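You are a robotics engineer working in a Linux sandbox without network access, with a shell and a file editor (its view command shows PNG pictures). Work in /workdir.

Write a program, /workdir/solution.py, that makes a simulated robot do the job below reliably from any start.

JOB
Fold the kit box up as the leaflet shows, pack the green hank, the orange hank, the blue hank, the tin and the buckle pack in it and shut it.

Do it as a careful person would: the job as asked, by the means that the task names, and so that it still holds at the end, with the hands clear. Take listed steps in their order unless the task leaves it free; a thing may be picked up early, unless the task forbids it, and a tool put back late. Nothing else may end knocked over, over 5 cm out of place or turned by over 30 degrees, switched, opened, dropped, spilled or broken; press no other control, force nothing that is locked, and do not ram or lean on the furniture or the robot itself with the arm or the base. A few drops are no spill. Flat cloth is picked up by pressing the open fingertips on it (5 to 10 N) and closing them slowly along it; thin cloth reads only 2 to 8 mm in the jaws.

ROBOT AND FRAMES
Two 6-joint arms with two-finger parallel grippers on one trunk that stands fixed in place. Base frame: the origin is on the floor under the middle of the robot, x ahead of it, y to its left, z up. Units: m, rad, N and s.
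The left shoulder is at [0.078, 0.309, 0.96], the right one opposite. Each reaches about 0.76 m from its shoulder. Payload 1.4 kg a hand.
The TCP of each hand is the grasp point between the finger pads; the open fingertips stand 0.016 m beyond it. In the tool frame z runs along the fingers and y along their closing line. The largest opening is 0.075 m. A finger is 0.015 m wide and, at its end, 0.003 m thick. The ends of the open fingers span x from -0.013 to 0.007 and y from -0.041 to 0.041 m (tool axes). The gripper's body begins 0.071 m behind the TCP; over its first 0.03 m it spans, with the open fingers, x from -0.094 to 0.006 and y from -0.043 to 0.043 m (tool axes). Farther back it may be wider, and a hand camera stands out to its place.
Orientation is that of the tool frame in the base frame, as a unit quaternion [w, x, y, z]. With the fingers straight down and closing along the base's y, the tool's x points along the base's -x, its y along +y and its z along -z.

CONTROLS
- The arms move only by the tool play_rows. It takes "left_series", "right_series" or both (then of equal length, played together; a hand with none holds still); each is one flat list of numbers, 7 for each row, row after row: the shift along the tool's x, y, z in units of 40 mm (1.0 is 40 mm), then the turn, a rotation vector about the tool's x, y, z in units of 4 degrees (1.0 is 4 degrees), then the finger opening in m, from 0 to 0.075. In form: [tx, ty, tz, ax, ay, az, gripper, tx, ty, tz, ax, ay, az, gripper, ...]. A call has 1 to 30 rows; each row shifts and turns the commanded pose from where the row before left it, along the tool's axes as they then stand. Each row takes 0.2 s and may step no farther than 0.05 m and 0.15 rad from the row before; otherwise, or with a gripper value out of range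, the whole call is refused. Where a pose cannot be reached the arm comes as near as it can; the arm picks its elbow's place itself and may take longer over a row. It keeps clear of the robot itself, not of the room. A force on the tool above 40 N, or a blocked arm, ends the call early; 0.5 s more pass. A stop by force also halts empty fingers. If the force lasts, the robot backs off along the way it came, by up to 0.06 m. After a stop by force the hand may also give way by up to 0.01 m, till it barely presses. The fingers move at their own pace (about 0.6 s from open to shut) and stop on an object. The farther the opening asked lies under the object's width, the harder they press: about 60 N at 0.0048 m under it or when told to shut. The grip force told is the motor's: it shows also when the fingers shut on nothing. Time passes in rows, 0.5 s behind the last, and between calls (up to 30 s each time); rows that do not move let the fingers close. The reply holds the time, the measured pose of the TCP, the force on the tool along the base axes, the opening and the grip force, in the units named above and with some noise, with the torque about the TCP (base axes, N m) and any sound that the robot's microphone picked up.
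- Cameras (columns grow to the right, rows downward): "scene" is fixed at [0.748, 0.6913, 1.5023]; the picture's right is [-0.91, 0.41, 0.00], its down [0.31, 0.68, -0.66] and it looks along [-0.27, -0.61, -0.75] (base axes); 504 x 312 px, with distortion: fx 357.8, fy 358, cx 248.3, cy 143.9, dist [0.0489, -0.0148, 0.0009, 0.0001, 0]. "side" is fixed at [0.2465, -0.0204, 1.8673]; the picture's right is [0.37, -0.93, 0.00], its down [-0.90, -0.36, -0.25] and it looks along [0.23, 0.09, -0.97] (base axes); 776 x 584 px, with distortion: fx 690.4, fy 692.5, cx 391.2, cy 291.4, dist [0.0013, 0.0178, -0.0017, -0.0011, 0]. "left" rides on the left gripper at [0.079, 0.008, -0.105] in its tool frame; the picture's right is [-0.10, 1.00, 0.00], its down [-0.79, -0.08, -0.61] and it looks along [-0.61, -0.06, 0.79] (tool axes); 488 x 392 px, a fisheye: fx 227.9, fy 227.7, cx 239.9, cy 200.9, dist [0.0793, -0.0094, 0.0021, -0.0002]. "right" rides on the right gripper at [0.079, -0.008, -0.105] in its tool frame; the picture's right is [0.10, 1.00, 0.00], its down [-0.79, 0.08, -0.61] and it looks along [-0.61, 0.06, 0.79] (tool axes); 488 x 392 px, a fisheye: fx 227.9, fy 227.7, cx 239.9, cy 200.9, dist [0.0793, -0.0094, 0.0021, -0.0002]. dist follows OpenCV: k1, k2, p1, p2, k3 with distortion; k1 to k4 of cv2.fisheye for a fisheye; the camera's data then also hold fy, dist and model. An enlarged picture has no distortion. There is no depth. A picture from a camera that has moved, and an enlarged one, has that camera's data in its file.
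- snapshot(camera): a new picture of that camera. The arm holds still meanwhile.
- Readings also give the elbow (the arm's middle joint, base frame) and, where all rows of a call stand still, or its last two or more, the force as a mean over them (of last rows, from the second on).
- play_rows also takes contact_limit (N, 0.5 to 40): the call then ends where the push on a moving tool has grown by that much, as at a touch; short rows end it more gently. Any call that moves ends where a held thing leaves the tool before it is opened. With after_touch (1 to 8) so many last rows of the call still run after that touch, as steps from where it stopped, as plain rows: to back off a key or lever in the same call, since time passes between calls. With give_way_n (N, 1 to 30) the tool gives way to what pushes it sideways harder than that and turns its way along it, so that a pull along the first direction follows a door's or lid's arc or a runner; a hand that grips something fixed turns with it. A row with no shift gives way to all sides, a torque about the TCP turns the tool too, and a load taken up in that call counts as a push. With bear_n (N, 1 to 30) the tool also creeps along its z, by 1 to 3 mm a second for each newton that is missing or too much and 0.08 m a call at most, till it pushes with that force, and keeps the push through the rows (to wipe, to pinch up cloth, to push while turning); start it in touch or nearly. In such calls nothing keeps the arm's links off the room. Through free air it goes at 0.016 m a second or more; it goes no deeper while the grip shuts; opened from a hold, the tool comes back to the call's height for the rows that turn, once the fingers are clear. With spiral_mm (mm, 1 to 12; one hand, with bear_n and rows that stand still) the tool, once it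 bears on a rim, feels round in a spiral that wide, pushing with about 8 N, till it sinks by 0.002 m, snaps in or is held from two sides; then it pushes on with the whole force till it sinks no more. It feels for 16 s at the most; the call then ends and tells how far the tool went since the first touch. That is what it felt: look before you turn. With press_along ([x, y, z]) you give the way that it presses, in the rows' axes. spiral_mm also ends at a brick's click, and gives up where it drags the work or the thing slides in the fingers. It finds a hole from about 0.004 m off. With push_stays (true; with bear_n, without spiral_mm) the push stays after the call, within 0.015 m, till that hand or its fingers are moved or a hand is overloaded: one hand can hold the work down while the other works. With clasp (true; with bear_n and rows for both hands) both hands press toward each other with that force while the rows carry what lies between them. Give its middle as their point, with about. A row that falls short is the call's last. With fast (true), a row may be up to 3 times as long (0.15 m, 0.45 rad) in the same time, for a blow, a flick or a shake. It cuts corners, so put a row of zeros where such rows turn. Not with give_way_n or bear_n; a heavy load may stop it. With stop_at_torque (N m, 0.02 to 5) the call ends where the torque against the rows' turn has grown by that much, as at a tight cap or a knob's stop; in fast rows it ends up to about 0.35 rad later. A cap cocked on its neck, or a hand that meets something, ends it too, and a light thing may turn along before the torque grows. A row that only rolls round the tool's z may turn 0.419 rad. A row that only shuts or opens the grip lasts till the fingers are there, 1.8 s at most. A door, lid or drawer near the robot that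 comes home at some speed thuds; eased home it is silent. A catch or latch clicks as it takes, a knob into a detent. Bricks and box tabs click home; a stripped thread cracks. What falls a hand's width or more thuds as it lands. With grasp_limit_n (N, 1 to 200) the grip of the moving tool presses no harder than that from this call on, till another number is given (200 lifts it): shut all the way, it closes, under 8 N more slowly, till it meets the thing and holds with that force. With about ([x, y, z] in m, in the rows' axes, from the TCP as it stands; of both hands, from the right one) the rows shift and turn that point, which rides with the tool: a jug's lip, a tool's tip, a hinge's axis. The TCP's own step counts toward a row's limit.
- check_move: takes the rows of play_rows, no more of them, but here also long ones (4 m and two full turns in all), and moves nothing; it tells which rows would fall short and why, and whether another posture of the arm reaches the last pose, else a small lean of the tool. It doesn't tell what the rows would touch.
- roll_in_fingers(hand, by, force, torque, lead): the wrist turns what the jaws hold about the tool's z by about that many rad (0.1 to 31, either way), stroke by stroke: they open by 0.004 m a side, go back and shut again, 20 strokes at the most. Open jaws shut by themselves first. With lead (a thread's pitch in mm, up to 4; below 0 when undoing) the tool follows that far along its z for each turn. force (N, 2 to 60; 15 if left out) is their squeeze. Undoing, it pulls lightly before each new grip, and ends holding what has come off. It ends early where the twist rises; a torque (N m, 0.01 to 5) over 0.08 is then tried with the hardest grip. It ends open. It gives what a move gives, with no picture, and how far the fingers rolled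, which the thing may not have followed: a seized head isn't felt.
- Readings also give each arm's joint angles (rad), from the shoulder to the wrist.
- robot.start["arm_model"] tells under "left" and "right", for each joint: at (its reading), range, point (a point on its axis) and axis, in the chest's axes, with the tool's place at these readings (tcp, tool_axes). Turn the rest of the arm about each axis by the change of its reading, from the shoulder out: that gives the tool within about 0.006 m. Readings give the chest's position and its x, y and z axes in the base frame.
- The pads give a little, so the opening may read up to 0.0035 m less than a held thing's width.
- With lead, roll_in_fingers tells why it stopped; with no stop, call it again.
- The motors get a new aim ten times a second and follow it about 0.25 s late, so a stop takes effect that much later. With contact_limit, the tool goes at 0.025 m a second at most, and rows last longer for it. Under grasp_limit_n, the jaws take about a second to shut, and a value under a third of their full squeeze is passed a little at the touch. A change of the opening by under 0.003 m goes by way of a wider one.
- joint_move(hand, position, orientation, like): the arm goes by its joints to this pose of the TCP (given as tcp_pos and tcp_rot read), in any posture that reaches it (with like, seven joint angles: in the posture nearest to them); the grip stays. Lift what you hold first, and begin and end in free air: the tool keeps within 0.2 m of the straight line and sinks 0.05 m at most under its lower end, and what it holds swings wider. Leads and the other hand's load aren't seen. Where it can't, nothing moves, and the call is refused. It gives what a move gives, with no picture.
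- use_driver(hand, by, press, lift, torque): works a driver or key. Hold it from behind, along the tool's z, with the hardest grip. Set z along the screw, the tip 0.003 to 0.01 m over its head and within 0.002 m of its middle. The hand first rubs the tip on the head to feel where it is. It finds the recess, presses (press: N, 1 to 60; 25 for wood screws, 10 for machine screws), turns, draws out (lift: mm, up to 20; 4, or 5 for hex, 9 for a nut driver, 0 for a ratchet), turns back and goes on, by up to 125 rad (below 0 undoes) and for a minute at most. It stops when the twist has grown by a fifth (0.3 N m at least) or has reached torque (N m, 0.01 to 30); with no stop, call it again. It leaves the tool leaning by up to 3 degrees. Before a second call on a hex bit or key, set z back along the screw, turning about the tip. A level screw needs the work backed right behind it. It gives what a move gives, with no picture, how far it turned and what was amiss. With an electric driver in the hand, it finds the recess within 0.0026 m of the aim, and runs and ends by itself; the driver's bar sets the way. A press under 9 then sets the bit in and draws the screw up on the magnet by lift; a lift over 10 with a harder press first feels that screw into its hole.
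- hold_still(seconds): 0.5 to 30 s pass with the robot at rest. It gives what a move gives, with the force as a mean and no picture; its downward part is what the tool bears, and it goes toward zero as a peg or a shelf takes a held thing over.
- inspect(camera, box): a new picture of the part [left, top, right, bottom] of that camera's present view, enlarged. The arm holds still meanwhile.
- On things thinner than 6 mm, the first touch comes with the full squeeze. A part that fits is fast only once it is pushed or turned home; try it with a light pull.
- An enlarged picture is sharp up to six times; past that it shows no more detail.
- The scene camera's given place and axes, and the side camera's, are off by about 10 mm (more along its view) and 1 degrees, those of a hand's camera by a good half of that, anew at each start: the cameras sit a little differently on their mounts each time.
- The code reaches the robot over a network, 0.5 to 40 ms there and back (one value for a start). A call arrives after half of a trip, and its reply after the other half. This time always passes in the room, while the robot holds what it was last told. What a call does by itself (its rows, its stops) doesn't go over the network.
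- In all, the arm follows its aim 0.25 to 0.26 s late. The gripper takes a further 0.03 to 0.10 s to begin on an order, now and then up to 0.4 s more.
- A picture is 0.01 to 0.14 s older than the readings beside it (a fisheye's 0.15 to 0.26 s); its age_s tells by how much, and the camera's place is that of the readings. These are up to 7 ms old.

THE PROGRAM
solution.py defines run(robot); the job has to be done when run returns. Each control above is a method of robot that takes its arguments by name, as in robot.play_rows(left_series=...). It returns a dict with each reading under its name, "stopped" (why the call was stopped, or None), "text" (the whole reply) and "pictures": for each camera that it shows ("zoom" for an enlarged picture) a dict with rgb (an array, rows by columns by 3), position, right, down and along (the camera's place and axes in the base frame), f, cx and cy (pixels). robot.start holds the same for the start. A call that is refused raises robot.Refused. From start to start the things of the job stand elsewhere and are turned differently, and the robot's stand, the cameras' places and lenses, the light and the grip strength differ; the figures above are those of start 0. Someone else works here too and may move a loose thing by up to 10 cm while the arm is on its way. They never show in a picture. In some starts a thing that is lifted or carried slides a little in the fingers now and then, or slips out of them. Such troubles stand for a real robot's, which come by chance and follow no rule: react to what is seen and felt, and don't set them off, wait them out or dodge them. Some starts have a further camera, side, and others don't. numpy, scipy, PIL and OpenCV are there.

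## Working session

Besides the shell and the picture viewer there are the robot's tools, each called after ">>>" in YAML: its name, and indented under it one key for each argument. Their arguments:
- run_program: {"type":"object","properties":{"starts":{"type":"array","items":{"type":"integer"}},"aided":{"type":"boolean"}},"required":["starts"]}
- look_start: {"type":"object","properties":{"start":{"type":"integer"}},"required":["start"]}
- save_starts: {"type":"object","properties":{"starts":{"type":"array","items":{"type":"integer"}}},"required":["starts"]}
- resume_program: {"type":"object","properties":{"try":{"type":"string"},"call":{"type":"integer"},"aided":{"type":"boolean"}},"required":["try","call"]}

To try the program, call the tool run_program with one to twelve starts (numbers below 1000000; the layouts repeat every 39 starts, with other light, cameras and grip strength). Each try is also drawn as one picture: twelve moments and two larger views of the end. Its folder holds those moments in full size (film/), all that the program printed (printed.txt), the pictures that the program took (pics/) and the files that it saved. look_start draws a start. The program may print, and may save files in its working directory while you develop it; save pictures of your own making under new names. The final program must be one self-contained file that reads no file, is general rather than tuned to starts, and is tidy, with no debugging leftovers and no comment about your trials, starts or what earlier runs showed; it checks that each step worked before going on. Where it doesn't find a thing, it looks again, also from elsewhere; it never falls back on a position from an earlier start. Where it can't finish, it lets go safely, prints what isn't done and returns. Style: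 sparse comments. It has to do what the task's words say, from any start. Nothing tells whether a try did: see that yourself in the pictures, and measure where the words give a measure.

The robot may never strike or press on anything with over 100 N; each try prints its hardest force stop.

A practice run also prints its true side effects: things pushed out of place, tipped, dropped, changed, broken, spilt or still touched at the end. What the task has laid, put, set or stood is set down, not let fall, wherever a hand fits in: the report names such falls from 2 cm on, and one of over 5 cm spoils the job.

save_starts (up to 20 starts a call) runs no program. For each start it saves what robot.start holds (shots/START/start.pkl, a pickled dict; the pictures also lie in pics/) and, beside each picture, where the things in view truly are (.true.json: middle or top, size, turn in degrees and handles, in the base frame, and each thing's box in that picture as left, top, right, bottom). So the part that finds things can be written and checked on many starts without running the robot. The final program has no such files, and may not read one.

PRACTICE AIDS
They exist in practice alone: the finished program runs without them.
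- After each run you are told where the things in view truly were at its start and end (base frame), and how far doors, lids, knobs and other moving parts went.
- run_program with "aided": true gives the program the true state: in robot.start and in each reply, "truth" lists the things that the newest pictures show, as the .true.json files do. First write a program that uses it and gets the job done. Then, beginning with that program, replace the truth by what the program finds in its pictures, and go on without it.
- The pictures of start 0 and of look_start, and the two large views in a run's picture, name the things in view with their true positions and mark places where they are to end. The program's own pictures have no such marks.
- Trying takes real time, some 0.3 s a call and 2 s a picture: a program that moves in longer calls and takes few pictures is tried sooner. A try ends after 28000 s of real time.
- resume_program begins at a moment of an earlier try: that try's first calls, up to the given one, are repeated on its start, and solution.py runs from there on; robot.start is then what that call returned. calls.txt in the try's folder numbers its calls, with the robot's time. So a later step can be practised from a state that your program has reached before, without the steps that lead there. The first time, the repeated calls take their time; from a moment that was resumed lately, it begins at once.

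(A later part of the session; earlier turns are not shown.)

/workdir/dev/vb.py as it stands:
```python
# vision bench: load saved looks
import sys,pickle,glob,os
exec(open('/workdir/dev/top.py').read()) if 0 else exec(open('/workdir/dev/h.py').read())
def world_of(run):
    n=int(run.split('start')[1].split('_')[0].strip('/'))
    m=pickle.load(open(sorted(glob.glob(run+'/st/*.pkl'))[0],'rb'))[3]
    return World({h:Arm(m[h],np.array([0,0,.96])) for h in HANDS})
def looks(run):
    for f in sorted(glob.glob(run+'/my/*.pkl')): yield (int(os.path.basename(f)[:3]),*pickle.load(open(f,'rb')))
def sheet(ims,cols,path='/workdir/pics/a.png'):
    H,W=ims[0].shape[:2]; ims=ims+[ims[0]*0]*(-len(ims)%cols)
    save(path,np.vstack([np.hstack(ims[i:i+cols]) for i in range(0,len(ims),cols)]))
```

```bash
cd /workdir; cat src/a_geometry.py src/b_box.py; cat dev/h.py; cat dev/fullrun.py; cat dev/res.py
```

```text
"""Folds the kit box, packs it and shuts it."""
import itertools
from collections import namedtuple
from contextlib import contextmanager, suppress
from functools import cache, partial

import cv2
import numpy as np
from scipy.spatial.distance import cdist
from scipy.spatial.transform import Rotation

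rad, deg, norm = np.radians, np.degrees, np.linalg.norm
EX, EY, EZ = np.eye(3)
HANDS = ("left", "right")
JOINTS = [0, 1, 3, 4, 5, 6]
TABLE = 0.74
TIP = 0.016
OPEN = 0.075


class Trouble(Exception):
    """A step went wrong."""


class Stopped(Trouble):
    """The robot ended a move early."""


class Lost(Trouble):
    """The pictures do not bear out the box's model."""


class Moved(Trouble):
    """Something is not where the plan had it."""


class Barred(Trouble):
    """The robot is in its own way."""


class OutOfReach(Trouble):
    """No plan is in reach while the box stands where it does."""


def mm(a):
    return np.array(a, float) / 1000


def unit(v):
    v = np.asarray(v, float)
    return v / (norm(v, axis=-1, keepdims=True) + 1e-12)


def skew(v):
    return np.array([[0, -v[2], v[1]], [v[2], 0, -v[0]], [-v[1], v[0], 0]])


def expm(v):
    return cv2.Rodrigues(np.asarray(v, float))[0]


def logm(R):
    return Rotation.from_matrix(R).as_rotvec()


def turn(axis, degrees):
    return expm(unit(axis) * rad(degrees))


def turns(axis, angles):
    K, a = skew(axis), np.asarray(angles)[..., None, None]
    return np.eye(3) + np.sin(a) * K + (1 - np.cos(a)) * (K @ K)


def axes(z, y):
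    z = unit(z)
    y = unit(y - z * np.dot(y, z))
    return np.c_[np.cross(y, z), y, z]


def wrap(a):
    return (a + np.pi) % (2 * np.pi) - np.pi


def hand_spheres(width):
    """Centre and radius of the spheres that cover a hand, in its tool frame."""
    rows = [(x, y, -90, 27) for x in (-70, -18) for y in (-29, 29)]
    rows += [(-45, 0, -125, 36), (81, 0, -108, 26), (50, 0, -115, 14), (20, 0, -120, 12)]
    for x, y, z, r in ((-38, 12, -56, 17), (-10, 11, -45, 15), (-8, 5, -20, 12), (-4, 2, -3, 9), (-3, 1.5, 10, 6)):
        rows += [(x, side * (width * 500 + y), z, r) for side in (-1, 1)]
    return mm(rows)


class Arm:
    """Kinematics of one arm as its motors read."""

    def __init__(self, model, chest):
        self.q0 = np.array(model["at"])[JOINTS]
        self.limits = np.array(model["range"])[JOINTS]
        self.points = np.array(model["point"])[JOINTS] + chest
        self.axes = unit(np.array(model["axis"])[JOINTS])
        self.p = np.array(model["tcp"]) + chest
        u, _, v = np.linalg.svd(np.array(model["tool_axes"]).T)
        self.R = u @ v
        P, A = self.points, self.axes
        self.out = unit(np.cross(A[1], EZ))
        self.wrist = P[5] + A[5] * (A[5] @ (P[4] - P[5]))
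        fore = unit(P[3] - P[2])
        bow = P[2] + 0.06 * turn(A[1], -76) @ fore
        nose = unit(P[4] - self.wrist)
        self.body = [(1, P[1] + (P[2] - P[1]) * s, 0.042) for s in (0.3, 0.55, 0.8)]
        self.body += [(2, P[2], 0.055), (2, bow, 0.055)]
        self.body += [(2, bow + (P[3] - bow) * s, 0.038) for s in (0.25, 0.45, 0.65)]
        self.body += [(2, P[3] - fore * 0.028 + np.cross(fore, A[1]) * 0.045, 0.04), (2, P[3], 0.047)]
        self.body += [(3, self.wrist + nose * 0.068, 0.035), (3, (P[3] + self.wrist) / 2 + nose * 0.05, 0.034),
                      (4, self.wrist, 0.038)]

    def fk(self, q, full=False):
        R, t, P, A = np.eye(3), np.zeros(3), [], []
        for point, axis, angle in zip(self.points, self.axes, q - self.q0):
            P.append(R @ point + t)
            A.append(R @ axis)
            E = expm(axis * angle)
            t, R = t + R @ (point - E @ point), R @ E
        pose = R @ self.p + t, R @ self.R
        return (*pose, np.array(P), np.array(A)) if full else pose

    def jacobian(self, q):
        p, R, P, A = self.fk(q, True)
        return p, R, np.vstack([np.cross(A, p - P).T, A.T])

    def ik(self, p, R):
        """Joint angles for many poses, and how far each stays inside the joints' ranges (rad)."""
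        p, R = np.reshape(p, (-1, 3)), np.reshape(R, (-1, 3, 3))
        P, A = self.points, self.axes
        wrist = p + R @ (self.R.T @ (self.wrist - self.p)) - P[0]
        swing = wrap(np.arctan2(wrist[:, 1], wrist[:, 0]) - np.arctan2(self.out[1], self.out[0]))
        back = turns(EZ, -swing)
        M = back @ R @ self.R.T

        def flat(v):
            return v @ self.out + 1j * v[..., 2]

        z = M @ A[5]
        side = A[1] @ np.cross(A[4], A[5])
        d5 = (np.arcsin(np.clip(z @ A[1], -1, 1)) - np.arcsin(A[1] @ A[5])) * np.sign(side)
        E5 = turns(A[4], d5)
        pitch = -np.angle(flat(z) / flat(E5 @ A[5]))
        rest = (turns(A[1], pitch) @ E5).transpose(0, 2, 1) @ M @ A[4]
        d6 = np.arctan2(np.cross(A[4], rest) @ A[5], rest @ A[4])
        goal = flat(np.einsum("nij,nj->ni", back, wrist) + P[0] - P[1]) - flat(self.wrist - P[3]) * np.exp(-1j * pitch)
        upper, fore = flat(P[2] - P[1]), flat(P[3] - P[2])
        cos = (abs(goal) ** 2 - abs(upper) ** 2 - abs(fore) ** 2) / (2 * abs(upper) * abs(fore))
        d3 = np.arccos(cos.clip(-1, 1)) + np.angle(fore / upper)
        d2 = -np.angle(goal / (upper + fore * np.exp(-1j * d3)))
        middle = self.limits.mean(1)
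        q = middle + wrap(self.q0 + np.c_[swing * A[0][2], d2, d3, pitch - d2 - d3, d5, d6] - middle)
        room = np.minimum(q - self.limits[:, 0], self.limits[:, 1] - q).min(1)
        return q, np.minimum(room, np.where(cos < 1, np.arccos(cos.clip(-1, 1)), 1 - cos) - 0.3)

    def refine(self, p, R, q):
        for _ in range(20):
            a, B, J = self.jacobian(q)
            miss = np.r_[p - a, 0.2 * logm(R @ B.T)]
            if norm(miss) < 5e-5:
                break
            J[3:] *= 0.2
            q = q + J.T @ np.linalg.solve(J @ J.T + 1e-4 * np.eye(6), miss)
        return q

    def spheres(self, Q, width=OPEN, laden=False):
        """Centres (pose, sphere, 3) and radii of the spheres that cover the arm and its hand."""
        Q = np.reshape(Q, (-1, 6)) - self.q0
        R, t, links = np.eye(3), np.zeros(3), []
        for point, axis, angles in zip(self.points, self.axes, Q.T):
            E = turns(axis, angles)
            t, R = t + (R @ (point - E @ point)[..., None])[..., 0], R @ E
            links.append((R, t))
        hand = np.vstack([hand_spheres(width), mm([(x, 0, 4, 14) for x in (-33, 0, 33)])[:3 * laden]])
        parts = self.body + [(5, self.p + self.R @ s[:3], s[3]) for s in hand]
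        return np.stack([links[k][0] @ c + links[k][1] for k, c, _ in parts], 1), np.array([r for *_, r in parts])


def project(camera, points):
    view = np.array([camera["right"], camera["down"], camera["along"]])
    x, y, z = np.moveaxis((np.asarray(points, float) - camera["position"]) @ view.T, -1, 0)
    k = camera.get("dist")
    if camera.get("model") == "fisheye":
        r = np.hypot(x, y) + 1e-12
        a = np.arctan2(r, z)
        scale = a * np.polyval([k[3], k[2], k[1], k[0], 1], a * a) / r
        u, v = x * scale, y * scale
    else:
        u, v = x / np.maximum(z, 1e-3), y / np.maximum(z, 1e-3)
        if k is not None:
            r2 = np.minimum(u * u + v * v, 2)
            g = np.polyval([k[4], k[1], k[0], 1], r2)
            u, v = (u * g + 2 * k[2] * u * v + k[3] * (r2 + 2 * u * u),
                    v * g + k[2] * (r2 + 2 * v * v) + 2 * k[3] * u * v)
    return np.stack([camera["f"] * u + camera["cx"], camera.get("fy", camera["f"]) * v + camera["cy"]], -1)


# The blank, in its own frame: the origin under the middle of the base, y toward the lid.
CARD = 0.003
Panel = namedtuple("Panel", "parent pivot axis outline")


def cut_panels():
    def panel(parent, pivot, axis, outline):
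        return Panel(parent, np.r_[mm(pivot), CARD / 2], np.r_[axis, 0.0], mm(outline))

    def mirrored(half):
        return half + [(-x, y) for x, y in half[::-1]]

    tabs = [(39, -193), (41, -196), (71, -196), (73, -193), (96, -193), (98.6, -141.4)]
    panels = {
        "base": panel(None, (0, 0), (0, 0), mirrored([(101.5, -81.5), (101.5, 81.5)])),
        "front wall": panel("base", (0, -81.5), (-1, 0), mirrored([(103, -135.5), (103, -81.5)])),
        "wall top": panel("front wall", (0, -134.5), (-1, 0), mirrored([(98.6, -141.4), (98.8, -134.5)])),
        "inner wall": panel("wall top", (0, -141.4), (-1, 0), mirrored(tabs)),
        "back wall": panel("base", (0, 81.5), (1, 0), mirrored([(101.5, 81.5), (101.5, 135.5)])),
        "lid": panel("back wall", (0, 134.5), (1, 0), mirrored([(98, 134.5), (98, 289)])),
        "flap": panel("lid", (0, 287.6), (1, 0), mirrored([(92.6, 287.6), (80.6, 333)]))}
    side = np.array([(101.5, -79), (154.5, -79), (154.5, 79), (101.5, 79)])
    ear = np.array([(105, 78.3), (153, 78.3), (153, 118.5), (143, 138.2), (105, 138.2)])
    wing = np.array([(97, 141.3), (106, 143), (115.2, 149), (124.5, 159.5), (133.3, 173.5), (142, 190.8),
                     (142, 263.9), (97, 281)])
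    for s, word in ((-1, "left"), (1, "right")):
        panels[f"{word} side"] = panel("base", (s * 101.5, 0), (0, -s), side * [s, 1])
        panels[f"{word} front ear"] = panel(f"{word} side", (0, -78.3), (-1, 0), ear * [s, -1])
        panels[f"{word} back ear"] = panel(f"{word} side", (0, 78.3), (1, 0), ear * [s, 1])
        panels[f"{word} wing"] = panel("lid", (s * 97, 0), (0, -s), wing * [s, 1])
    return panels


def rim(outline, step=0.006):
    """Points along an outline, each with its outward direction."""
    ends = np.roll(outline, -1, 0)
    sense = np.sign(np.sum(outline[:, 0] * ends[:, 1] - outline[:, 1] * ends[:, 0]))
    rows = []
    for a, b in zip(outline, ends):
        length, d = norm(b - a), unit(b - a)
        if length > 0.008:
            n = max(1, int(length / step))
            along = 0.002 + (np.arange(n) + 0.5) / n * (length - 0.004)
            rows += [(*(a + d * s), sense * d[1], -sense * d[0]) for s in along]
    return np.array(rows)


def ring(outline, step=0.03):
    sides = zip(outline, np.roll(outline, -1, 0))
    points = np.vstack([np.linspace(a, b, int(norm(b - a) / step) + 1, endpoint=False) for a, b in sides])
    return np.c_[points, np.full(len(points), CARD / 2)]


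PANELS = cut_panels()
CREASES = list(PANELS)[1:]
RIMS = {name: rim(p.outline) for name, p in PANELS.items()}
RINGS = {name: ring(p.outline) for name, p in PANELS.items()}
HULLS = {name: cv2.convexHull(p.outline.astype(np.float32))[:, 0].astype(float) for name, p in PANELS.items()}


def fold(angles, R=np.eye(3), t=np.zeros(3)):
    """Each panel's turn and shift for these crease angles (degrees), with the base at R, t."""
    places = {"base": (R, t)}
    for name in CREASES:
        panel = PANELS[name]
        R, t = places[panel.parent]
        E = turn(panel.axis, angles.get(name, 0))
        places[name] = R @ E, t + R @ (panel.pivot - E @ panel.pivot)
    return places


def riders(crease):
    """The panels that turn with a crease."""
    return [crease] + [name for child in CREASES if PANELS[child].parent == crease for name in riders(child)]


def inside(hull, points):
    d = np.roll(hull, -1, 0) - hull
    return (d[:, 0] * (points[:, None, 1] - hull[:, 1]) >= d[:, 1] * (points[:, None, 0] - hull[:, 0])).all(1)


def cast(places, eye, points):
    """The nearest panel on each ray from the eye through a point, and its distance as a share of the point's."""
    share, who = np.full(len(points), np.inf), np.full(len(points), -1)
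    for i, (name, (R, t)) in enumerate(places.items()):
        e, rays = R.T @ (eye - t), (points - eye) @ R
        for z in (0, CARD):
            s = (z - e[2]) / (rays[:, 2] + 1e-12)
            hit = (s > 0) & (s < share) & inside(HULLS[name], e[:2] + s[:, None] * rays[:, :2])
            share[hit], who[hit] = s[hit], i
    return who, share


def slabs(places):
    """The panels as blocks: axes, middle and half sizes."""
    blocks = []
    for name, (R, t) in places.items():
        low, high = np.r_[PANELS[name].outline.min(0), 0], np.r_[PANELS[name].outline.max(0), CARD]
        blocks.append((R, R @ (low + high) / 2 + t, (high - low) / 2))
    return blocks


def gaps(blocks, centres, radii):
    """For each pose, the least gap between its spheres and the blocks."""
    gap = np.full(len(centres), 1.0)
    for R, middle, half in blocks:
        d = abs((centres - middle) @ R) - half
        gap = np.minimum(gap, (norm(np.maximum(d, 0), axis=-1) + np.minimum(d.max(-1), 0) - radii).min(-1))
    return gap
# development harness: logging, checkpoints
import sys,os,pickle,glob,time
exec(open('/workdir/dev/lib.py').read())
import types; sys.modules['job']=types.ModuleType('job'); Place.__module__='job'; sys.modules['job'].Place=Place
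LOG=open('log.txt','a') if 'runs' in os.getcwd() else sys.stdout
def log(*a): print(*a,file=LOG,flush=True)
def save(path,rgb): cv2.imwrite(path,np.ascontiguousarray(rgb[...,::-1]))
def draw(c,places,k=1,col=(0,255,0)):
    im=cv2.resize(c['rgb'],None,fx=k,fy=k,interpolation=cv2.INTER_CUBIC)
    for n,(R,t) in places.items():
        P=np.c_[PANELS[n].outline,np.full(len(PANELS[n].outline),CARD/2)]@R.T+t
        Q=np.concatenate([np.linspace(a,b,8) for a,b in zip(P,np.roll(P,-1,0))])
        u=(project(c,Q)+.5)*k-.5
        cv2.polylines(im,[np.round(u*16).clip(-1e6,1e6).astype(np.int32)],True,col,1,cv2.LINE_AA,4)
    return im
def truth(g):
    T=g.reply.get('truth') or []
    return {t['name'][8:]:round(t['now']) for t in T if 'now' in t and t['name'].startswith('kit') and abs(t['now'])>.6},[(*t['centre'][:2],t['yaw'],t['tilt']) for t in T if t['name']=='kit box']
f1=lambda v:' '.join('%.0f'%x for x in v)
def state(g,tag,hs=HANDS):
    R0,t0=g.world.frame(); out=['%.0f'%g.reply['t'],tag]; o=np.array([0,0,TIP])
    for h in hs:
        p,R=g.pose(h); a,B=g.world.tool(h,g.aim[h])
        out+=[h[0].upper(),'tip',f1(R0.T@(p+R@o-t0)*1e3),'| miss',f1(R0.T@(a+B@o-p-R@o)*1e3),'| F',f1(R0.T@np.array(g.reply[h+'_contact_force'])),'| w %.1f g %.0f'%(g.opening(h)*1e3,g.reply[h+'_grip_force'])]
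    if os.path.exists('/workdir/JE'): out+=['je',deg(g.sent(hs[0])-g.q[hs[0]]).round(1)]
    out+=[l for l in g.reply['text'].split('\n') if not l.startswith(('left','right','chest','t:'))]
    if 'truth' in g.reply: out+=truth(g)
    log(*out)
def keep(g,tag=''):
    os.makedirs('st',exist_ok=True); d={k:v for k,v in g.__dict__.items() if k not in('robot','world','arms','reply')}; d['fixed']=g.world.fixed
    pickle.dump((d,g.world.x,g.world.P,g.robot.start.get('arm_model')),open('st/%.1f.pkl'%g.reply['t'],'wb')); log('keep',tag,'t',g.reply['t'],'call',getattr(g.robot,'n','?'))
class Count:
    def __init__(s,robot,n): s.robot=robot; s.start=robot.start; s.Refused=robot.Refused; s.n=n; s.t=robot.start['t']
    def __getattr__(s,name):
        f=getattr(s.robot,name)
        def call(**k):
            r=f(**k); s.n+=1; return r
        return call
def resume(robot,run,cls,n=0):
    f=min(glob.glob(f'/workdir/runs/{run if run[-1]==chr(47) else run+chr(42)}/st/*.pkl'),key=lambda x:abs(float(os.path.basename(x)[:-4])-robot.start['t'])); log('from',f,robot.start['t'])
    d,x,P,m=pickle.load(open(f,'rb')); robot.start['arm_model']=m; robot.start.setdefault('chest position',[0,0,.96])
    g=cls(Count(robot,n)); g.__dict__.update(d); g.world.x,g.world.P=x,P; g.world.fixed=d.get('fixed',set()); return g
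NS=[0]
def show(g,v,k=1):
    NS[0]+=1; os.makedirs('my',exist_ok=True); save('my/%03d.png'%NS[0],draw(g.world.camera(v)[0],g.world.places(),k))
    pickle.dump((v,g.world.x,g.world.P,g.reply.get('truth'),getattr(g.world,'prior',None)),open('my/%03d.pkl'%NS[0],'wb'))
def peek(g,at,half=50,cam='side'):
    c=pickle.load(open('/workdir/shots/%d/start.pkl'%int(os.getcwd().split('start')[-1].split('_')[0]),'rb'))['pictures'][cam]; R0,t0=g.world.frame()
    u=project(c,R0@mm(at)+t0); H,W=c['rgb'].shape[:2]; hy=half*H/W; x=np.clip(u[0],half,W-half); y=np.clip(u[1],hy,H-hy)
    z=g.robot.inspect(camera=cam,box=[int(x-half),int(y-hy),int(x+half),int(y+hy)])['pictures']['zoom']
    NS[0]+=1; os.makedirs('my',exist_ok=True); save('my/%03d.png'%NS[0],z['rgb'])
_fit=World.fit
def _fit2(w,v): w.prior=(w.x.copy(),w.P.copy()); return _fit(w,v)
World.fit=_fit2
class Dev(Job):
    def go(s,goals,*a):
        super().go(goals,*a); s.record(goals)
    def record(s,goals):
        with open('arrivals.txt','a') as f:
            for h in goals: print(s.reply['t'],HANDS.index(h),*np.r_[s.aim[h],s.lead[h],s.q[h]].round(4),file=f)
    def seen(s,v,m): show(s,v); log('  look',NS[0],v['hand'],'%.2f'%m,{k:round(a) for k,a in s.world.angles().items() if abs(a)>1},s.world.x[BOX:BOX+3]*[1e3,1e3,57.3])
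    def trace(s,tag,h,*a):
        if a and isinstance(a[0],Stroke): k=a[0]; log('  stroke',k.name,'flip',k.flip,'lean',k.lean,'tilt',k.tilt,'along',k.along,'pin %.1f shut %.1f'%(k.pin*1e3,k.shut*1e3))
        if tag.startswith('KEEP'):
            if 'truth' in s.robot.start: full(s,tag)
            return keep(s,tag)
        state(s,tag,[h] if h else HANDS)
def calib(g,b):
    w=g.world; w.x[BOX:BOX+3]=b
    for k,(p,yaw,pitch,roll) in enumerate([([.36,.2,.95],35,0,0),([.46,.17,.86],0,28,17),([.42,.16,.84],75,6,-17)]):
        g.go({h:Key(np.array(p)*[1,sg,1]+[0,.03,0],turn(EZ,-sg*yaw)@expm(rad([sg*roll,-pitch,0]))@DOWN,OPEN) for h,sg in zip(HANDS,(1,-1))})
        for h in HANDS:
            v=g.view(h); w.see_fingertips(v); g.seen(v,w.fit(v))
def zoomhand(g,h,box=(150,120,330,260)):
    z=g.robot.inspect(camera=h,box=list(box))['pictures']['zoom']; NS[0]+=1; os.makedirs('my',exist_ok=True); save('my/%03d.png'%NS[0],z['rgb'])
def spy(g,h,c,at,half=40):
    R0,t0=g.world.frame(); u=project(c,R0@mm(at)+t0); x=np.clip(u[0],half,488-half); y=np.clip(u[1],half*.7,392-half*.7); zoomhand(g,h,[int(x-half),int(y-half*.7),int(x+half),int(y+half*.7)])
def bk(g,tip,z,y,w=0.,F=(0,0,0)):
    R0,t0=g.world.frame(); return fingertip(R0@mm(tip)+t0,R0@axes(np.array(z,float),np.array(y,float)),w,R0@np.array(F,float))
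class Null:
    def __init__(s,r): s.start=r.start; s.Refused=r.Refused
    def __getattr__(s,n): return lambda **k:{**s.start,'stopped':None,'text':''}
def full(g,tag,cam='side'):
    r=g.robot.snapshot(camera=cam); NS[0]+=1; os.makedirs('my',exist_ok=True); save('my/%03d.png'%NS[0],r['pictures'][cam]['rgb'])
    if 'truth' in r: g.reply['truth']=r['truth']
    state(g,tag)

def attempt(g,*steps):
    import traceback
    try:
        for n in steps: getattr(g,n)()
        log('ALL DONE')
    except Trouble as e: log('GAVE UP',e)
    except Exception: log(traceback.format_exc())
    g.leave(); full(g,'end','scene')
STEPS=('survey','bend_inner_wall','raise_sides','fold_ears','close_front','fold_lid','pack','shut')
exec(open('/workdir/dev/h.py').read())
def run(robot):
    attempt(Dev(Count(robot,0)),*STEPS)
exec(open('/workdir/dev/h.py').read())
NEXT={'bent':2,'side':2,'ear':3,'lifted':4,'tray':5,'wing':5,'flap':5,'raised':6,'hank':6,'tin':6,'pack':6,'packed':7}
def run(robot):
    import re
    st=os.getcwd().split('start')[-1].split('_')[0].split('/')[0]; t=robot.start['t']; best=None
    for f in glob.glob(f'/workdir/runs/*_start{st}/log.txt'):
        for m in re.finditer(r'^keep KEEP (.*) t ([\d.]+) call (\d+)',open(f).read(),re.M):
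            e=(abs(float(m[2])-t),-NEXT.get(m[1].split()[-1],0),f.split('/')[-2],m[1],int(m[3]))
            best=min(best or e,e)
    log('resume',best); g=resume(robot,best[2]+'/',Dev,best[4])
    if os.path.exists('/workdir/dev/pre.py'): exec(open('/workdir/dev/pre.py').read(),{**globals(),'g':g})
    k=-best[1]; last=int(open('/workdir/LAST').read()) if os.path.exists('/workdir/LAST') else 8
    attempt(g,*STEPS[k:max(last,k+1)])
```

```bash
cd /workdir; cat src/c_world.py; python3 dev/sm.py 103
```

```text
ARM_ERRORS = 22
BOX = 2 * ARM_ERRORS
APEXES = np.array([[0.0057, -0.0395, TIP], [0.0057, 0.0395, TIP]])


def placed(view, position, A):
    return {**view, "position": position, "right": A[:, 0], "down": A[:, 1], "along": A[:, 2]}


def sample(image, pixels):
    pixels = pixels.astype(np.float32)
    return cv2.remap(image, pixels[..., 0], pixels[..., 1], cv2.INTER_LINEAR)


def balanced(view):
    """The picture in units of the table's white."""
    image = view["rgb"].astype(np.float32)
    light = image.sum(2) + 1
    pale = (np.ptp(image, axis=2) < 0.073 * light) & (light > np.percentile(light, 70))
    return image / (np.median(image[pale], 0) if pale.sum() > 50 else np.float32(200))


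def card_map(image):
    """1 where a balanced picture shows card, -1 where it shows the table, and 0 elsewhere."""
    r, g, b = np.moveaxis(cv2.GaussianBlur(image, (0, 0), 0.8), 2, 0)
    light = (r + g + b) / 3 + 1e-3
    warm, hue = (r - b) / light, (g - b) / (r - b + 1e-6)
    card = (warm > 0.28) & (warm < 0.95) & (hue > 0.3) & (hue < 0.72) & (light > 0.1)
    return card.astype(np.float32) - ((abs(warm) < 0.16) & (light > 0.42))


def uncovered(camera, centres, radii):
    """The pixels that none of these spheres hides."""
    mask = np.ones(camera["rgb"].shape[:2], np.uint8)
    circle = np.exp(2j * np.pi * np.arange(12) / 12)
    for centre, radius in zip(centres, radii):
        ray = unit(centre - camera["position"])
        if ray @ camera["along"] > 0.1:
            side = unit(np.cross(ray, camera["down"]))
            ring = centre + radius * (np.outer(circle.real, side) + np.outer(circle.imag, np.cross(ray, side)))
            cv2.fillPoly(mask, [project(camera, ring).clip(-9999, 9999).astype(np.int32)], 0)
    return mask


def shadow(camera, places):
    """The pixels that the card covers, at half size."""
    mask = np.zeros((np.array(camera["rgb"].shape[:2]) + 1) // 2, np.uint8)
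    rings = [RINGS[name] @ R.T + t for name, (R, t) in places.items()]
    pixels = (project(camera, np.vstack(rings)) * 8).clip(-99999, 99999).astype(np.int32)
    for ring in np.split(pixels, np.cumsum([len(ring) for ring in rings[:-1]])):
        cv2.fillPoly(mask, [ring], 1, shift=4)
    return mask


def open_edges(camera, places, names, clear=()):
    """Both ends, in the picture, of each piece of these panels' edges that no card hides."""
    rims = [(np.c_[RIMS[name][:, :2], np.full(len(RIMS[name]), CARD / 2)] @ places[name][0].T + places[name][1],
             RIMS[name][:, 2:] @ places[name][0][:, :2].T, RIMS[name][:, :1:-1] * [-1, 1] @ places[name][0][:, :2].T)
            for name in names]
    X, out, along = map(np.concatenate, zip(*rims))
    eye, solid = camera["position"], {name: place for name, place in places.items() if name not in clear}
    keep = (cast(solid, eye, X + out * 0.001)[1] > 0.96) & (unit(X - eye) @ camera["along"] > 0.3)
    return project(camera, (X - along * 0.003)[keep]), project(camera, (X + along * 0.003)[keep])


def find_fingertips(view):
    """Where the open fingers end in their own camera's picture, or None."""
    expected = project(placed(view, view["mount"], view["axes"]), APEXES)
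    light, found = view["rgb"].astype(np.float32).max(2), []
    for x, y in expected.astype(int):
        patch = cv2.resize(light[y - 30:y + 45, x - 30:x + 31], None, fx=4, fy=4, interpolation=cv2.INTER_CUBIC)
        level = (np.percentile(patch[-60:], 20) + np.percentile(patch[:120], 30)) / 2
        labels = cv2.connectedComponents((patch < level).astype(np.uint8))[1]
        low = labels[-8:][labels[-8:] > 0]
        if not len(low):
            return None
        rows, columns = np.nonzero(labels == np.bincount(low).argmax())
        top = rows.min()
        if top < 8 or np.ptp(columns[rows < top + 16]) > 48:
            return None
        found.append([(columns[rows < top + 8].mean() + 0.5) / 4 + x - 30.5, top / 4 + y - 30.5])
    split = np.diff(found - expected, axis=0)[0]
    return np.array(found) if abs(split[0]) < 18 and abs(split[1]) < 4.5 else None


class World:
    """A Kalman filter over both arms' errors, the box's place and its crease angles.

    An arm's errors are its joints' offsets and sag, its foot's shift and tilt, and its camera's shift and tilt.
    """

    def __init__(self, arms):
        self.arms = arms
        arm = [0.01, 0.012, 0.012, 0.04, 0.04, 0.04, *rad([0.08, 0.1, 0.4, 0.7]), *[0.0015] * 3, 0.008, 0.014, 0.004,
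               0.004, 0.004, 0.006, *[0.011] * 3]
        self.P = np.diag(np.square(arm * 2 + [0.01, 0.01, 0.03] + [1e-3] * len(CREASES)))
        self.x, self.fixed = np.zeros(len(self.P)), set()

    def errors(self, hand):
        return self.x[HANDS.index(hand) * ARM_ERRORS:][:ARM_ERRORS]

    def weight_moments(self, hand, q):
        p, R, P, A = self.arms[hand].fk(q, True)
        centres = np.array([(P[1] + P[2]) / 2, (P[2] + P[3]) / 2, P[4], P[5], p + R @ [-0.04, 0, -0.09]])
        weights = np.array([13.7, 9.8, 4.4, 3.9, 6.9])
        levers = np.array([weights[j - 1:] @ (centres[j - 1:] - P[j]) for j in (1, 2, 3, 4)])
        return A[1:5, 1] * levers[:, 0] - A[1:5, 0] * levers[:, 1]

    def tool(self, hand, q, slopes=False):
        """The tool's true pose at these joint readings, and how it moves with the arm's errors."""
        arm, e, moments = self.arms[hand], self.errors(hand), self.weight_moments(hand, q)
        p, R, J = arm.jacobian(q + e[:6] + np.r_[0, e[6:10] * moments, 0])
        E, foot = expm(e[13:16]), arm.points[0]
        p, R = foot + E @ (p - foot) + e[10:13], E @ R
        if not slopes:
            return p, R
        stand = np.eye(6)
        stand[:3, 3:] = -skew(p - foot)
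        return p, R, np.hstack([J, J[:, 1:5] * moments, stand])

    def readings(self, hand, p, R, q):
        """The joint readings, near q, at which the tool truly has this pose."""
        limits = self.arms[hand].limits
        for _ in range(30):
            a, B, J = self.tool(hand, q, True)
            miss = np.r_[p - a, 0.2 * logm(R @ B.T)]
            if norm(miss) < 1e-4:
                break
            J = J[:, :6] * np.repeat([1, 0.2], 3)[:, None]
            step = J.T @ np.linalg.solve(J @ J.T + 1e-4 * np.eye(6), miss)
            q = np.clip(q + step * min(1, 0.5 / abs(step).max()), limits[:, 0] + 0.02, limits[:, 1] - 0.02)
        if norm(miss) > 0.008:
            raise Trouble(f"the {hand} hand cannot reach its aim")
        return q

    def camera(self, view):
        """A hand picture's camera at its true place, and how that place moves with the state."""
        e, k = self.errors(view["hand"]), HANDS.index(view["hand"]) * ARM_ERRORS
        p, R, J = self.tool(view["hand"], view["q"], True)
        position = p + R @ (view["mount"] + e[16:19])
        J[:3] -= skew(position - p) @ J[3:]
        H = np.zeros((6, len(self.x)))
        H[:, k:k + 16], H[:3, k + 16:k + 19], H[3:, k + 19:k + 22] = J, R, R
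        return placed(view, position, R @ expm(e[19:22]) @ view["axes"]), H

    def place(self):
        return self.x[BOX:BOX + 3].copy()

    def put(self, place, shift, degrees):
        k = slice(BOX, BOX + 3)
        self.x[k], self.P[k], self.P[:, k] = place, 0, 0
        self.loosen(shift, degrees)

    def frame(self, box=None):
        box = self.x[BOX:] if box is None else box
        return expm(EZ * box[2]), np.array([box[0], box[1], TABLE])

    def angles(self, box=None):
        return dict(zip(CREASES, deg((self.x[BOX:] if box is None else box)[3:])))

    def places(self, box=None):
        return fold(self.angles(box), *self.frame(box))

    def loosen(self, shift, degrees):
        k = np.arange(BOX, BOX + 3)
        self.P[k, k] += np.square([shift, shift, rad(degrees)])

    def expect(self, crease, degrees, spread):
        i = BOX + 3 + CREASES.index(crease)
        self.P[i], self.P[:, i] = 0, 0
        self.x[i], self.P[i, i] = rad(degrees), rad(spread) ** 2

    def unsettle(self, crease, degrees):
        i = BOX + 3 + CREASES.index(crease)
        self.P[i, i] += rad(degrees) ** 2 * (crease not in self.fixed)

    def fix(self, creases, degrees):
        for crease in creases:
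            self.expect(crease, degrees, 0.5)
            self.fixed.add(crease)

    def see_fingertips(self, view):
        found = find_fingertips(view)
        if found is None:
            return

        def expected(e):
            return project(placed(view, view["mount"] + e[:3], expm(e[3:]) @ view["axes"]), APEXES).ravel()

        k, before = HANDS.index(view["hand"]) * ARM_ERRORS + 16, self.x.copy()
        for _ in range(3):
            e, H = self.x[k:k + 6], np.zeros((4, len(self.x)))
            H[:, k:k + 6] = np.array([(expected(e + d) - expected(e)) / 1e-5 for d in np.eye(6) * 1e-5]).T
            gain = self.P @ H.T @ np.linalg.inv(H @ self.P @ H.T + np.eye(4) * 0.16)
            self.x = before + gain @ (found.ravel() - expected(e) + H @ (self.x - before))
        self.P -= gain @ H @ self.P

    def silhouette(self, camera, box):
        """Points on the card's edges that stand against the table: place, direction, outward normal and panel."""
        places, eye, rows = self.places(box), camera["position"], []
        for i, (name, (R, t)) in enumerate(places.items()):
            at, out, e = RIMS[name][:, :2], RIMS[name][:, 2:], R.T @ (eye - t)
            z = np.where((((e[:2] - at) * out).sum(1) > 0) == (e[2] > CARD / 2), 0, CARD)
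            rows.append((np.c_[at, z] @ R.T + t, np.c_[-out[:, 1], out[:, 0], 0 * z] @ R.T,
                         np.c_[out, z / CARD - 0.5] @ R.T, np.full(len(z), i)))
        X, D, out, who = map(np.concatenate, zip(*rows))
        N = unit(np.cross(D, X - eye))
        N *= np.sign((N * out).sum(1))[:, None]
        pixels, size = project(camera, X), np.array(camera["rgb"].shape[1::-1])
        keep = ((pixels > 4) & (pixels < size - 5)).all(1) & (unit(X - eye) @ camera["along"] > 0.2)
        for beside in (0.003, 0.022):
            keep[keep] = cast(places, eye, (X + N * norm(X - eye, axis=1)[:, None] * beside)[keep])[0] < 0
        return X[keep], D[keep], N[keep], who[keep]

    def motion(self, X, who, box):
        """How points on the panels move with the box's place and creases."""
        places, M = self.places(box), np.zeros((len(X), 3, len(box)))
        M[:, 0, 0] = M[:, 1, 1] = 1
        M[:, :, 2] = np.cross(EZ, X - places["base"][1])
        for i, name in enumerate(PANELS):
            own = who == i
            while name != "base" and own.any():
                panel = PANELS[name]
                R, t = places[panel.parent]
                M[own, :, 3 + CREASES.index(name)] = np.cross(R @ panel.axis, X[own] - R @ panel.pivot - t)
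                name = panel.parent
        return M

    def linearised(self, camera, box):
        """The silhouette's pixels, their outward normals, and their shifts with the camera's and the box's state."""
        X, D, N, who = self.silhouette(camera, box)
        pixels = project(camera, X)
        G = np.stack([(project(camera, X + e) - pixels) / 1e-4 for e in np.eye(3) * 1e-4], 2)
        normal = unit(np.einsum("nij,nj->ni", G, D))[:, ::-1] * [1, -1]
        normal *= np.sign(np.einsum("ni,nij,nj->n", normal, G, N))[:, None]
        g = np.einsum("ni,nij->nj", normal, G)
        J = np.c_[-g, -np.cross(X - camera["position"], g), np.einsum("nj,njk->nk", g, self.motion(X, who, box))]
        return pixels, normal, J

    def varied(self, camera, d):
        A = expm(d[3:6]) @ np.c_[camera["right"], camera["down"], camera["along"]]
        return placed(camera, camera["position"] + d[:3], A), self.x[BOX:] + d[6:]

    def search(self, first, S, labels):
        """The change of the camera's and the box's state that lays the card's shape best over the labels."""
        spread = np.sqrt(S.diagonal())
        firmer = np.r_[np.ones(9), np.minimum(1, rad(8) / spread[9:])]
        prior = np.linalg.inv(S * np.outer(firmer, firmer))

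        def score(d):
            camera, box = self.varied(first, d)
            return cv2.sumElems(labels * shadow(camera, self.places(box)))[0] - 25 * np.sqrt(1 + d @ prior @ d)

        d = np.zeros(len(S))
        J = self.linearised(*self.varied(first, d))[2][:, :9]
        if len(J) < 10:
            return d
        root = np.linalg.cholesky(S[:9, :9])
        _, sizes, V = np.linalg.svd(J @ root / np.sqrt(len(J)), full_matrices=False)
        ways = [(size, np.r_[root @ v / size, d[9:]]) for size, v in zip(sizes, V)]
        creases = [(spread[i], np.eye(len(d))[i]) for i in range(9, len(d)) if spread[i] > rad(2)]
        best = score(d)
        for step in (16, 8, 4, 2):
            for _ in range(6):
                before = best
                moves = [[way * step * k for k in (-2, -1, 1, 2)] for size, way in ways if size > step / 8]
                moves += [[way * rad(step / 2) * k for k in range(-6, 7) if 0 < rad(step / 2) * abs(k) < 5 * size]
                          for size, way in creases]
                for line in moves:
                    best, d = max([(best, d)] + [(score(d + move), d + move) for move in line], key=lambda e: e[0])
                if best < before + 5:
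                    break
        return d

    def overlap(self, view):
        """The share of the believed card that a picture shows as table, and of the card shown that is believed."""
        camera = self.camera(view)[0]
        labels = (card_map(balanced(view)) * uncovered(camera, *view["arm"]))[::2, ::2]
        within = labels[shadow(camera, self.places()) > 0]
        return (within < 0).sum() / max(500, (within != 0).sum()), (within > 0).sum() / max(500, (labels > 0).sum())

    def gauge(self, view, crease, angles):
        """The crease's angle at which its panel's edges, also those before other card, show best; and by how much."""
        image, camera = balanced(view), self.camera(view)[0]
        light = cv2.GaussianBlur(np.log(image.mean(2) + 0.06), (0, 0), 0.7)
        clear = uncovered(camera, *view["arm"]) & past_fingers(camera, image)
        labels, moving = (card_map(image) * clear)[::2, ::2], riders(crease)
        free = clear.astype(np.float32)
        for a, b in zip(*open_edges(camera, self.places(), set(PANELS) - set(moving), moving)):
            cv2.line(free, *np.round([a, b]).astype(int).tolist(), 0.3, 3)
        free *= clear

        def score(angle):
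            places = fold({**self.angles(), crease: angle}, *self.frame())
            a, b = open_edges(camera, places, moving)
            area = cv2.sumElems(labels * shadow(camera, places))[0] / 5
            if not len(a):
                return area
            across = unit(b - a)[:, ::-1] * [1, -1]
            lines = np.linspace(a, b, 5, axis=1)[:, :, None] + np.arange(-3, 4)[:, None] * across[:, None, None]
            profile = sample(light, lines.reshape(len(a), -1, 2)).reshape(len(a), 5, -1).mean(1)
            step = abs(profile[:, 2:] - profile[:, :-2]).max(1)
            weight = norm(b - a, axis=1) * sample(free, (a + b)[None] / 2)[0]
            return area + weight @ (np.minimum(step / 0.14, 1) - 0.5)

        scores = np.convolve(np.pad([score(angle) for angle in angles], 1, "edge"), [0.25, 0.5, 0.25], "valid")
        best = angles[scores.argmax()]
        return best, scores.max() - scores[abs(angles - best) > 15].max()

    def fit(self, view):
        """Fits the card to a hand picture, searching wider if need be; gives the share of its outline that matched."""
        best = self.fitted(view, 0)
        if best[0] < 0.8:
            bent = np.array([abs(angle) > 3 and name not in self.fixed for name, angle in self.angles().items()])
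            wide = self.fitted(view, np.r_[np.zeros(6), 0.008, 0.008, rad(3), rad(5) * bent])
            best = wide if wide[0] > best[0] + 0.08 else best
        if best[0] > 0.5:
            self.x, self.P = best[1:]
        return best[0]

    def fitted(self, view, doubt):
        image = balanced(view)
        brown, light = image[..., 0] - image[..., 2], image.mean(2)
        first, H = self.camera(view)
        clear = uncovered(first, *view["arm"]) & past_fingers(first, image)
        H = np.vstack([H, np.eye(len(self.x))[BOX:]])
        noise = np.diag(np.square([0.0006] * 3 + [0.0025] * 3 + [1e-5] * (len(H) - 6)))
        S = H @ self.P @ H.T + noise + np.eye(len(H)) * doubt ** 2
        d = self.search(first, S, (card_map(image) * clear)[::2, ::2])
        jump = np.r_[np.zeros(BOX), d[6:]] ** 2
        P = self.P + np.diag(np.where(jump > 4 * self.P.diagonal(), jump, 0))
        S = H @ P @ H.T + noise
        prior = np.linalg.inv(S)
        for reach in (8, 6, 4, 3, 2, 2):
            pixels, normal, J = self.linearised(*self.varied(first, d))
            if len(J) < 25:
                return 0, self.x, self.P
            offset, found = find_edges(brown, light, pixels, normal, reach)
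            seen = sample(clear * np.float32(1), pixels[None])[0] > 0.9
            step = np.zeros(len(d))
            for _ in range(4):
                miss = offset - J @ step
                weight = found * seen / (1 + (miss / (0.3 * reach)) ** 2) / (0.5 * reach) ** 2
                information = J.T @ (J * weight[:, None]) + prior
                step = np.linalg.solve(information, J.T @ (weight * offset) - prior @ d)
            d = d + step
        matched = found & seen & (abs(miss) < 1)
        share = matched.sum() / max(50, (matched | seen & (sample(light, pixels[None])[0] > 0.3)).sum())
        gain = P @ H.T @ prior
        P -= gain @ (S - np.linalg.inv(information)) @ gain.T
        return share, self.x + gain @ d, (P + P.T) / 2


def find_edges(brown, light, pixels, normal, reach):
    """How far along each normal the card gives way to the table, and whether it does."""
    steps = np.arange(-reach - 4, reach + 4.01, 0.5)
    lines = pixels[:, None] + steps[None, :, None] * normal[:, None]
    B, L = cv2.GaussianBlur(sample(brown, lines), (9, 1), 1.6), sample(light, lines)
    before, after = B[:, 1:-15], B[:, 15:-1]
    drop = (B[:, 6:-10] - B[:, 10:-6]) * ((L[:, 15:-1] > 0.45) & (before > 0.1) & (after < 0.6 * before)) + 1e-6
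    best = (drop * (1 - 0.3 * (steps[8:-8] / reach) ** 2)).argmax(1)
    k, i = best.clip(1, drop.shape[1] - 2), np.arange(len(best))
    a, b, c = drop[i, k - 1], drop[i, k], drop[i, k + 1]
    return steps[k + 8] + 0.5 * np.clip(0.5 * (a - c) / (a - 2 * b + c - 1e-9), -1, 1), (b > 0.04) & (best == k)
103_start159 bent[ssss]66#53 rs[Ssssso]156#111 ls[so]197#134 lfe[tw]226#155 rfe[tw]252#173 lbe[tw]290#197 rbe[tw]320#218 lifte[L]342#230 tray[R]372#248 lw[Ssso]430#285 <stop@450  row 12 (left hand):  40 N > <TROUBLE raise the right wing the robot is in its own way@462> <stop@462  row 5 (left hand):  40 N > rw[ssoo]506#348 flap[sso]551#375 <stop@568 WHY ['right hand out of reach, approached as far as the arm can: row 7> <TROUBLE raise the lid an arm fell short of its aim@568> <stop@568 WHY ['right hand out of reach, approached as far as the arm can: row 5> <stop@603 WHY ['left hand out of reach, approached as far as the arm can: row 6 > <stop@605 WHY ['left hand out of reach, approached as far as the arm can: row 5 > <TROUBLE raise the lid an arm fell short of its aim@605> <stop@605 WHY ['left hand out of reach, approached as far as the arm can: row 5 > raise[UwU]644#449 gh[p]670#466 oh[p]693#481 bh[p]714#495 tin[p]735#509 bp[p]756#523 packe[]757#527 <ALL DONE@796> D end 799 

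103_start160 bent[ssssSs]93#71 rs[sso]146#104 ls[sso]195#135 lfe[tw]231#159 rfe[tw]263#180 lbe[tw]300#204 rbe[tw]326#222 lifte[oL]364#244 <TROUBLE close the front wall no way to reach the front wall with both hands@364> tray[SR]406#269 <stop@413  row 9 (left hand):  40 N > lw[sso]456#299 rw[ssso]517#334 flap[sso]561#361 raise[U]582#373 gh[p]607#390 oh[p]633#407 bh[p]659#425 tin[p]685#442 <TROUBLE pack the things no way to reach the buckle pack@700> <TROUBLE pack the things no way to reach the buckle pack@718> <TROUBLE pack the things no way to reach the buckle pack@729> <TROUBLE pack the things no way to reach the buckle pack@739> <TROUBLE pack the things no way to reach the buckle pack@751> <TROUBLE pack the things no way to reach the buckle pack@762> <TROUBLE pack the things no way to reach the buckle pack@773> <TROUBLE pack the things no way to reach the buckle pack@784> <TROUBLE pack the things no way to reach the buckle pack@795> <TROUBLE pack the things no way to reach the buckle pack@806> <TROUBLE pack the things no way to reach the buckle pack@819> <TROUBLE pack the things no way to reach the buckle pack@830> <TROUBLE pack the things no way to reach the buckle pack@841> <TROUBLE pack the things no way to reach the buckle pack@853> <TROUBLE pack the things no way to reach the buckle pack@863> <TROUBLE pack the things the box is not as expected@874> <TROUBLE pack the things no way to reach the buckle pack@874> <GAVE UP could not pack the things@874> ppSSSSSSSSSSSSSSSS end 884 

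103_start161 bent[ssssSs]94#71 rs[ssoooo]188#128 <stop@197  row 10 (right hand):  40 N > ls[ssSo]254#172 lfe[tw]285#195 rfe[tw]317#216 lbe[tw]349#237 rbe[tw]382#260 lifte[L]403#272 tray[R]433#290 lw[so]466#309 rw[ssso]526#344 flap[sso]571#371 <stop@589  row 5 (right hand):  40 N > <TROUBLE raise the lid the robot is in its own way@590> <stop@617  row 5 (right hand):  40 N > raise[UU]626#405 gh[p]647#419 oh[p]670#436 bh[p]694#452 tin[p]714#466 bp[p]736#481 packe[]738#485 <TROUBLE shut the lid the box is not as expected@760> <GAVE UP the box was not found again@760> D end 780 

103_start163 bent[ssssss]91#69 rs[Ssso]159#112 ls[Sssoo]243#166 lfe[tw]270#184 rfe[tw]304#205 lbe[tw]339#229 rbe[tw]369#250 lifte[L]392#262 tray[R]432#285 lw[sso]478#312 rw[ssso]536#347 flap[sso]581#374 raise[U]602#386 gh[p]628#403 oh[p]650#419 bh[p]674#435 tin[p]698#453 bp[p]723#469 packe[]726#473 <ALL DONE@766> D end 770 

103_start165 bent[ssssSs]95#72 rs[sso]144#103 ls[so]182#125 lfe[tw]213#146 rfe[tw]244#167 lbe[tw]280#191 rbe[tw]311#212 lifte[L]333#224 tray[R]363#243 <TROUBLE raise the left wing the box is not as expected@363> lw[Ssso]428#289 rw[ssso]487#324 flap[sso]531#351 raise[UU]569#375 gh[p]593#392 oh[p]616#409 <TROUBLE pack the things the buckle pack was not found@647> <TROUBLE pack the things the buckle pack was not found@647> bh[pppppp]717#526 tin[p]738#540 <TROUBLE pack the things the buckle pack was not found@738> <TROUBLE pack the things the buckle pack was not found@738> <TROUBLE pack the things the buckle pack was not found@738> <TROUBLE pack the things the buckle pack was not found@738> <TROUBLE pack the things the buckle pack was not found@738> <TROUBLE pack the things the buckle pack was not found@738> <TROUBLE pack the things the buckle pack was not found@738> <TROUBLE pack the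 things the buckle pack was not found@738> <TROUBLE pack the things the buckle pack was not found@738> <TROUBLE pack the things the buckle pack was not found@738> <TROUBLE pack the things the buckle pack was not found@738> <TROUBLE pack the things the buckle pack was not found@738> <TROUBLE pack the things the buckle pack was not found@738> <TROUBLE pack the things the buckle pack was not found@738> <GAVE UP could not pack the things@738>  end 1024 

103_start180 bent[sssssssSSSss]159#118 rs[sso]209#151 <stop@240  row 8 (right hand):  40 N > <stop@242 WHY ['right hand out of reach, approached as far as the arm can: row 1> <TROUBLE raise the left side an arm fell short of its aim@242> ls[sSso]281#201 lfe[tw]304#219 rfe[tw]333#240 lbe[tw]367#264 rbe[tw]397#285 lifte[L]419#297 tray[R]444#315 lw[Ssso]505#352 rw[ssSsso]587#402 flap[sso]630#429 raise[U]650#441 gh[p]674#459 oh[p]696#477 bh[p]718#492 tin[p]741#510 bp[p]761#524 packe[]763#528 <ALL DONE@815> SD end 818 

103_start189 bent[ssssSs]91#70 rs[sso]140#103 ls[ssoSo]224#154 lfe[tw]248#172 rfe[tww]296#202 lbe[tw]333#226 rbe[tw]363#247 lifte[L]385#259 tray[R]416#277 lw[so]450#296 <TROUBLE raise the right wing the robot is in its own way@476> rw[sso]500#327 flap[sso]544#354 raise[U]564#366 gh[p]588#382 oh[p]609#397 bh[p]635#414 tin[p]657#429 bp[p]681#446 packe[]682#450 <ALL DONE@721> D end 725 

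103_start193 bent[ssssSSs]107#79 <stop@126  row 12 (left hand):  40 N > rs[sso]165#116 <TROUBLE raise the left side no way to reach the left side@165> ls[SsSsso]250#171 lfe[tw]280#192 rfe[tw]310#213 lbe[tw]346#237 rbe[tw]376#258 lifte[L]397#270 tray[R]427#288 <stop@489 WHY ["left hand out of reach, approached as far as the arm can: row 13> <TROUBLE raise the left wing an arm fell short of its aim@489> <stop@521 WHY ["left hand out of reach, approached as far as the arm can: row 19> <TROUBLE raise the left wing an arm fell short of its aim@521> <TROUBLE raise the left wing the robot is in its own way@521> <stop@521 WHY ["left hand out of reach, approached as far as the arm can: row 14> <TROUBLE raise the left wing an arm fell short of its aim@521> <stop@521 WHY ["left hand out of reach, approached as far as the arm can: row 9 > <TROUBLE raise the left wing an arm fell short of its aim@521> <TROUBLE raise the left wing the robot is in its own way@521> <GAVE UP could not raise the left wing@521> ssss end 602 
```

```bash
cd /workdir; python3 dev/cl.py runs/103_start193/ 425 602 | cut -c1-260 | head -90; cat dev/off.py; cat /tmp/p1.py
```

```text
# offline: a Job from a checkpoint, for planning checks.  g=load('090_start36',404)
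exec(open('/workdir/dev/vb.py').read()); exec(open('/workdir/dev/mock.py').read())
def load(run,t,cls=Job):
    n=int(run.split('start')[1])%39
    f=min(glob.glob(f'/workdir/runs/{run}/st/*.pkl'),key=lambda x:abs(float(os.path.basename(x)[:-4])-t))
    d,x,P,mod=pickle.load(open(f,'rb')); m=Mock(n); m.start['arm_model']=mod
    g=cls(Count(m,0)); g.__dict__.update(d); g.world.x,g.world.P=x,P; m.g=g
    for h in HANDS: m.pose[h]=g.arms[h].fk(g.sent(h))
    return g
exec(open('/workdir/dev/off.py').read())
g=load('103_start160',685)
name='buckle pack'; print(g.things[name], g.leaflet)
places=g.world.places(); others=[b for n,b in g.loose.items() if n!=name]
blocks=[TABLE_TOP,*others,*slabs(places)]
arm=g.arms['left']; print(arm.points, arm.p, arm.limits, arm.q0)
for flip in (1,-1):
  for skew in (0,15,30,37):
    for pitch in (28,34,40,45):
      for roll in (0,-12):
        keys=g.pick_keys(name,0,flip,pitch,0,skew,roll)
        e=g.world.errors('left'); true,room=arm.ik([k.p-e[10:13] for k in keys],[k.R for k in keys])
        c,r=arm.spheres(true,keys[1].width)
        print(flip,skew,pitch,roll,'room',room.round(2),'gap',round(gaps(blocks,c[:,:-FINGERS-2],r[:-FINGERS-2]).min(),3),round(gaps(g.furniture,c,r).min(),3),round(g.rate('left',keys,blocks)[1],2),true[1].round(2))Traceback (most recent call last):
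  File "/workdir/dev/cl.py", line 3, in <module>
    d=sorted(glob.glob('/workdir/runs/'+sys.argv[1]) or glob.glob('/workdir/runs/'+sys.argv[1]+'*'))[-1]; a=float(sys.argv[2]) if len(sys.argv)>2 else 0; b=float(sys.argv[3]) if len(sys.argv)>3 else 1e9
      ~~~~~~~~~~~~~~~~~~~~~~~~~~~~~~~~~~~~~~~~~~~~~~~~~~~~~~~~~~~~~~~~~~~~~~~~~~~~~~~~~~~~~~~~~~~~~~^^^^
IndexError: list index out of range
```

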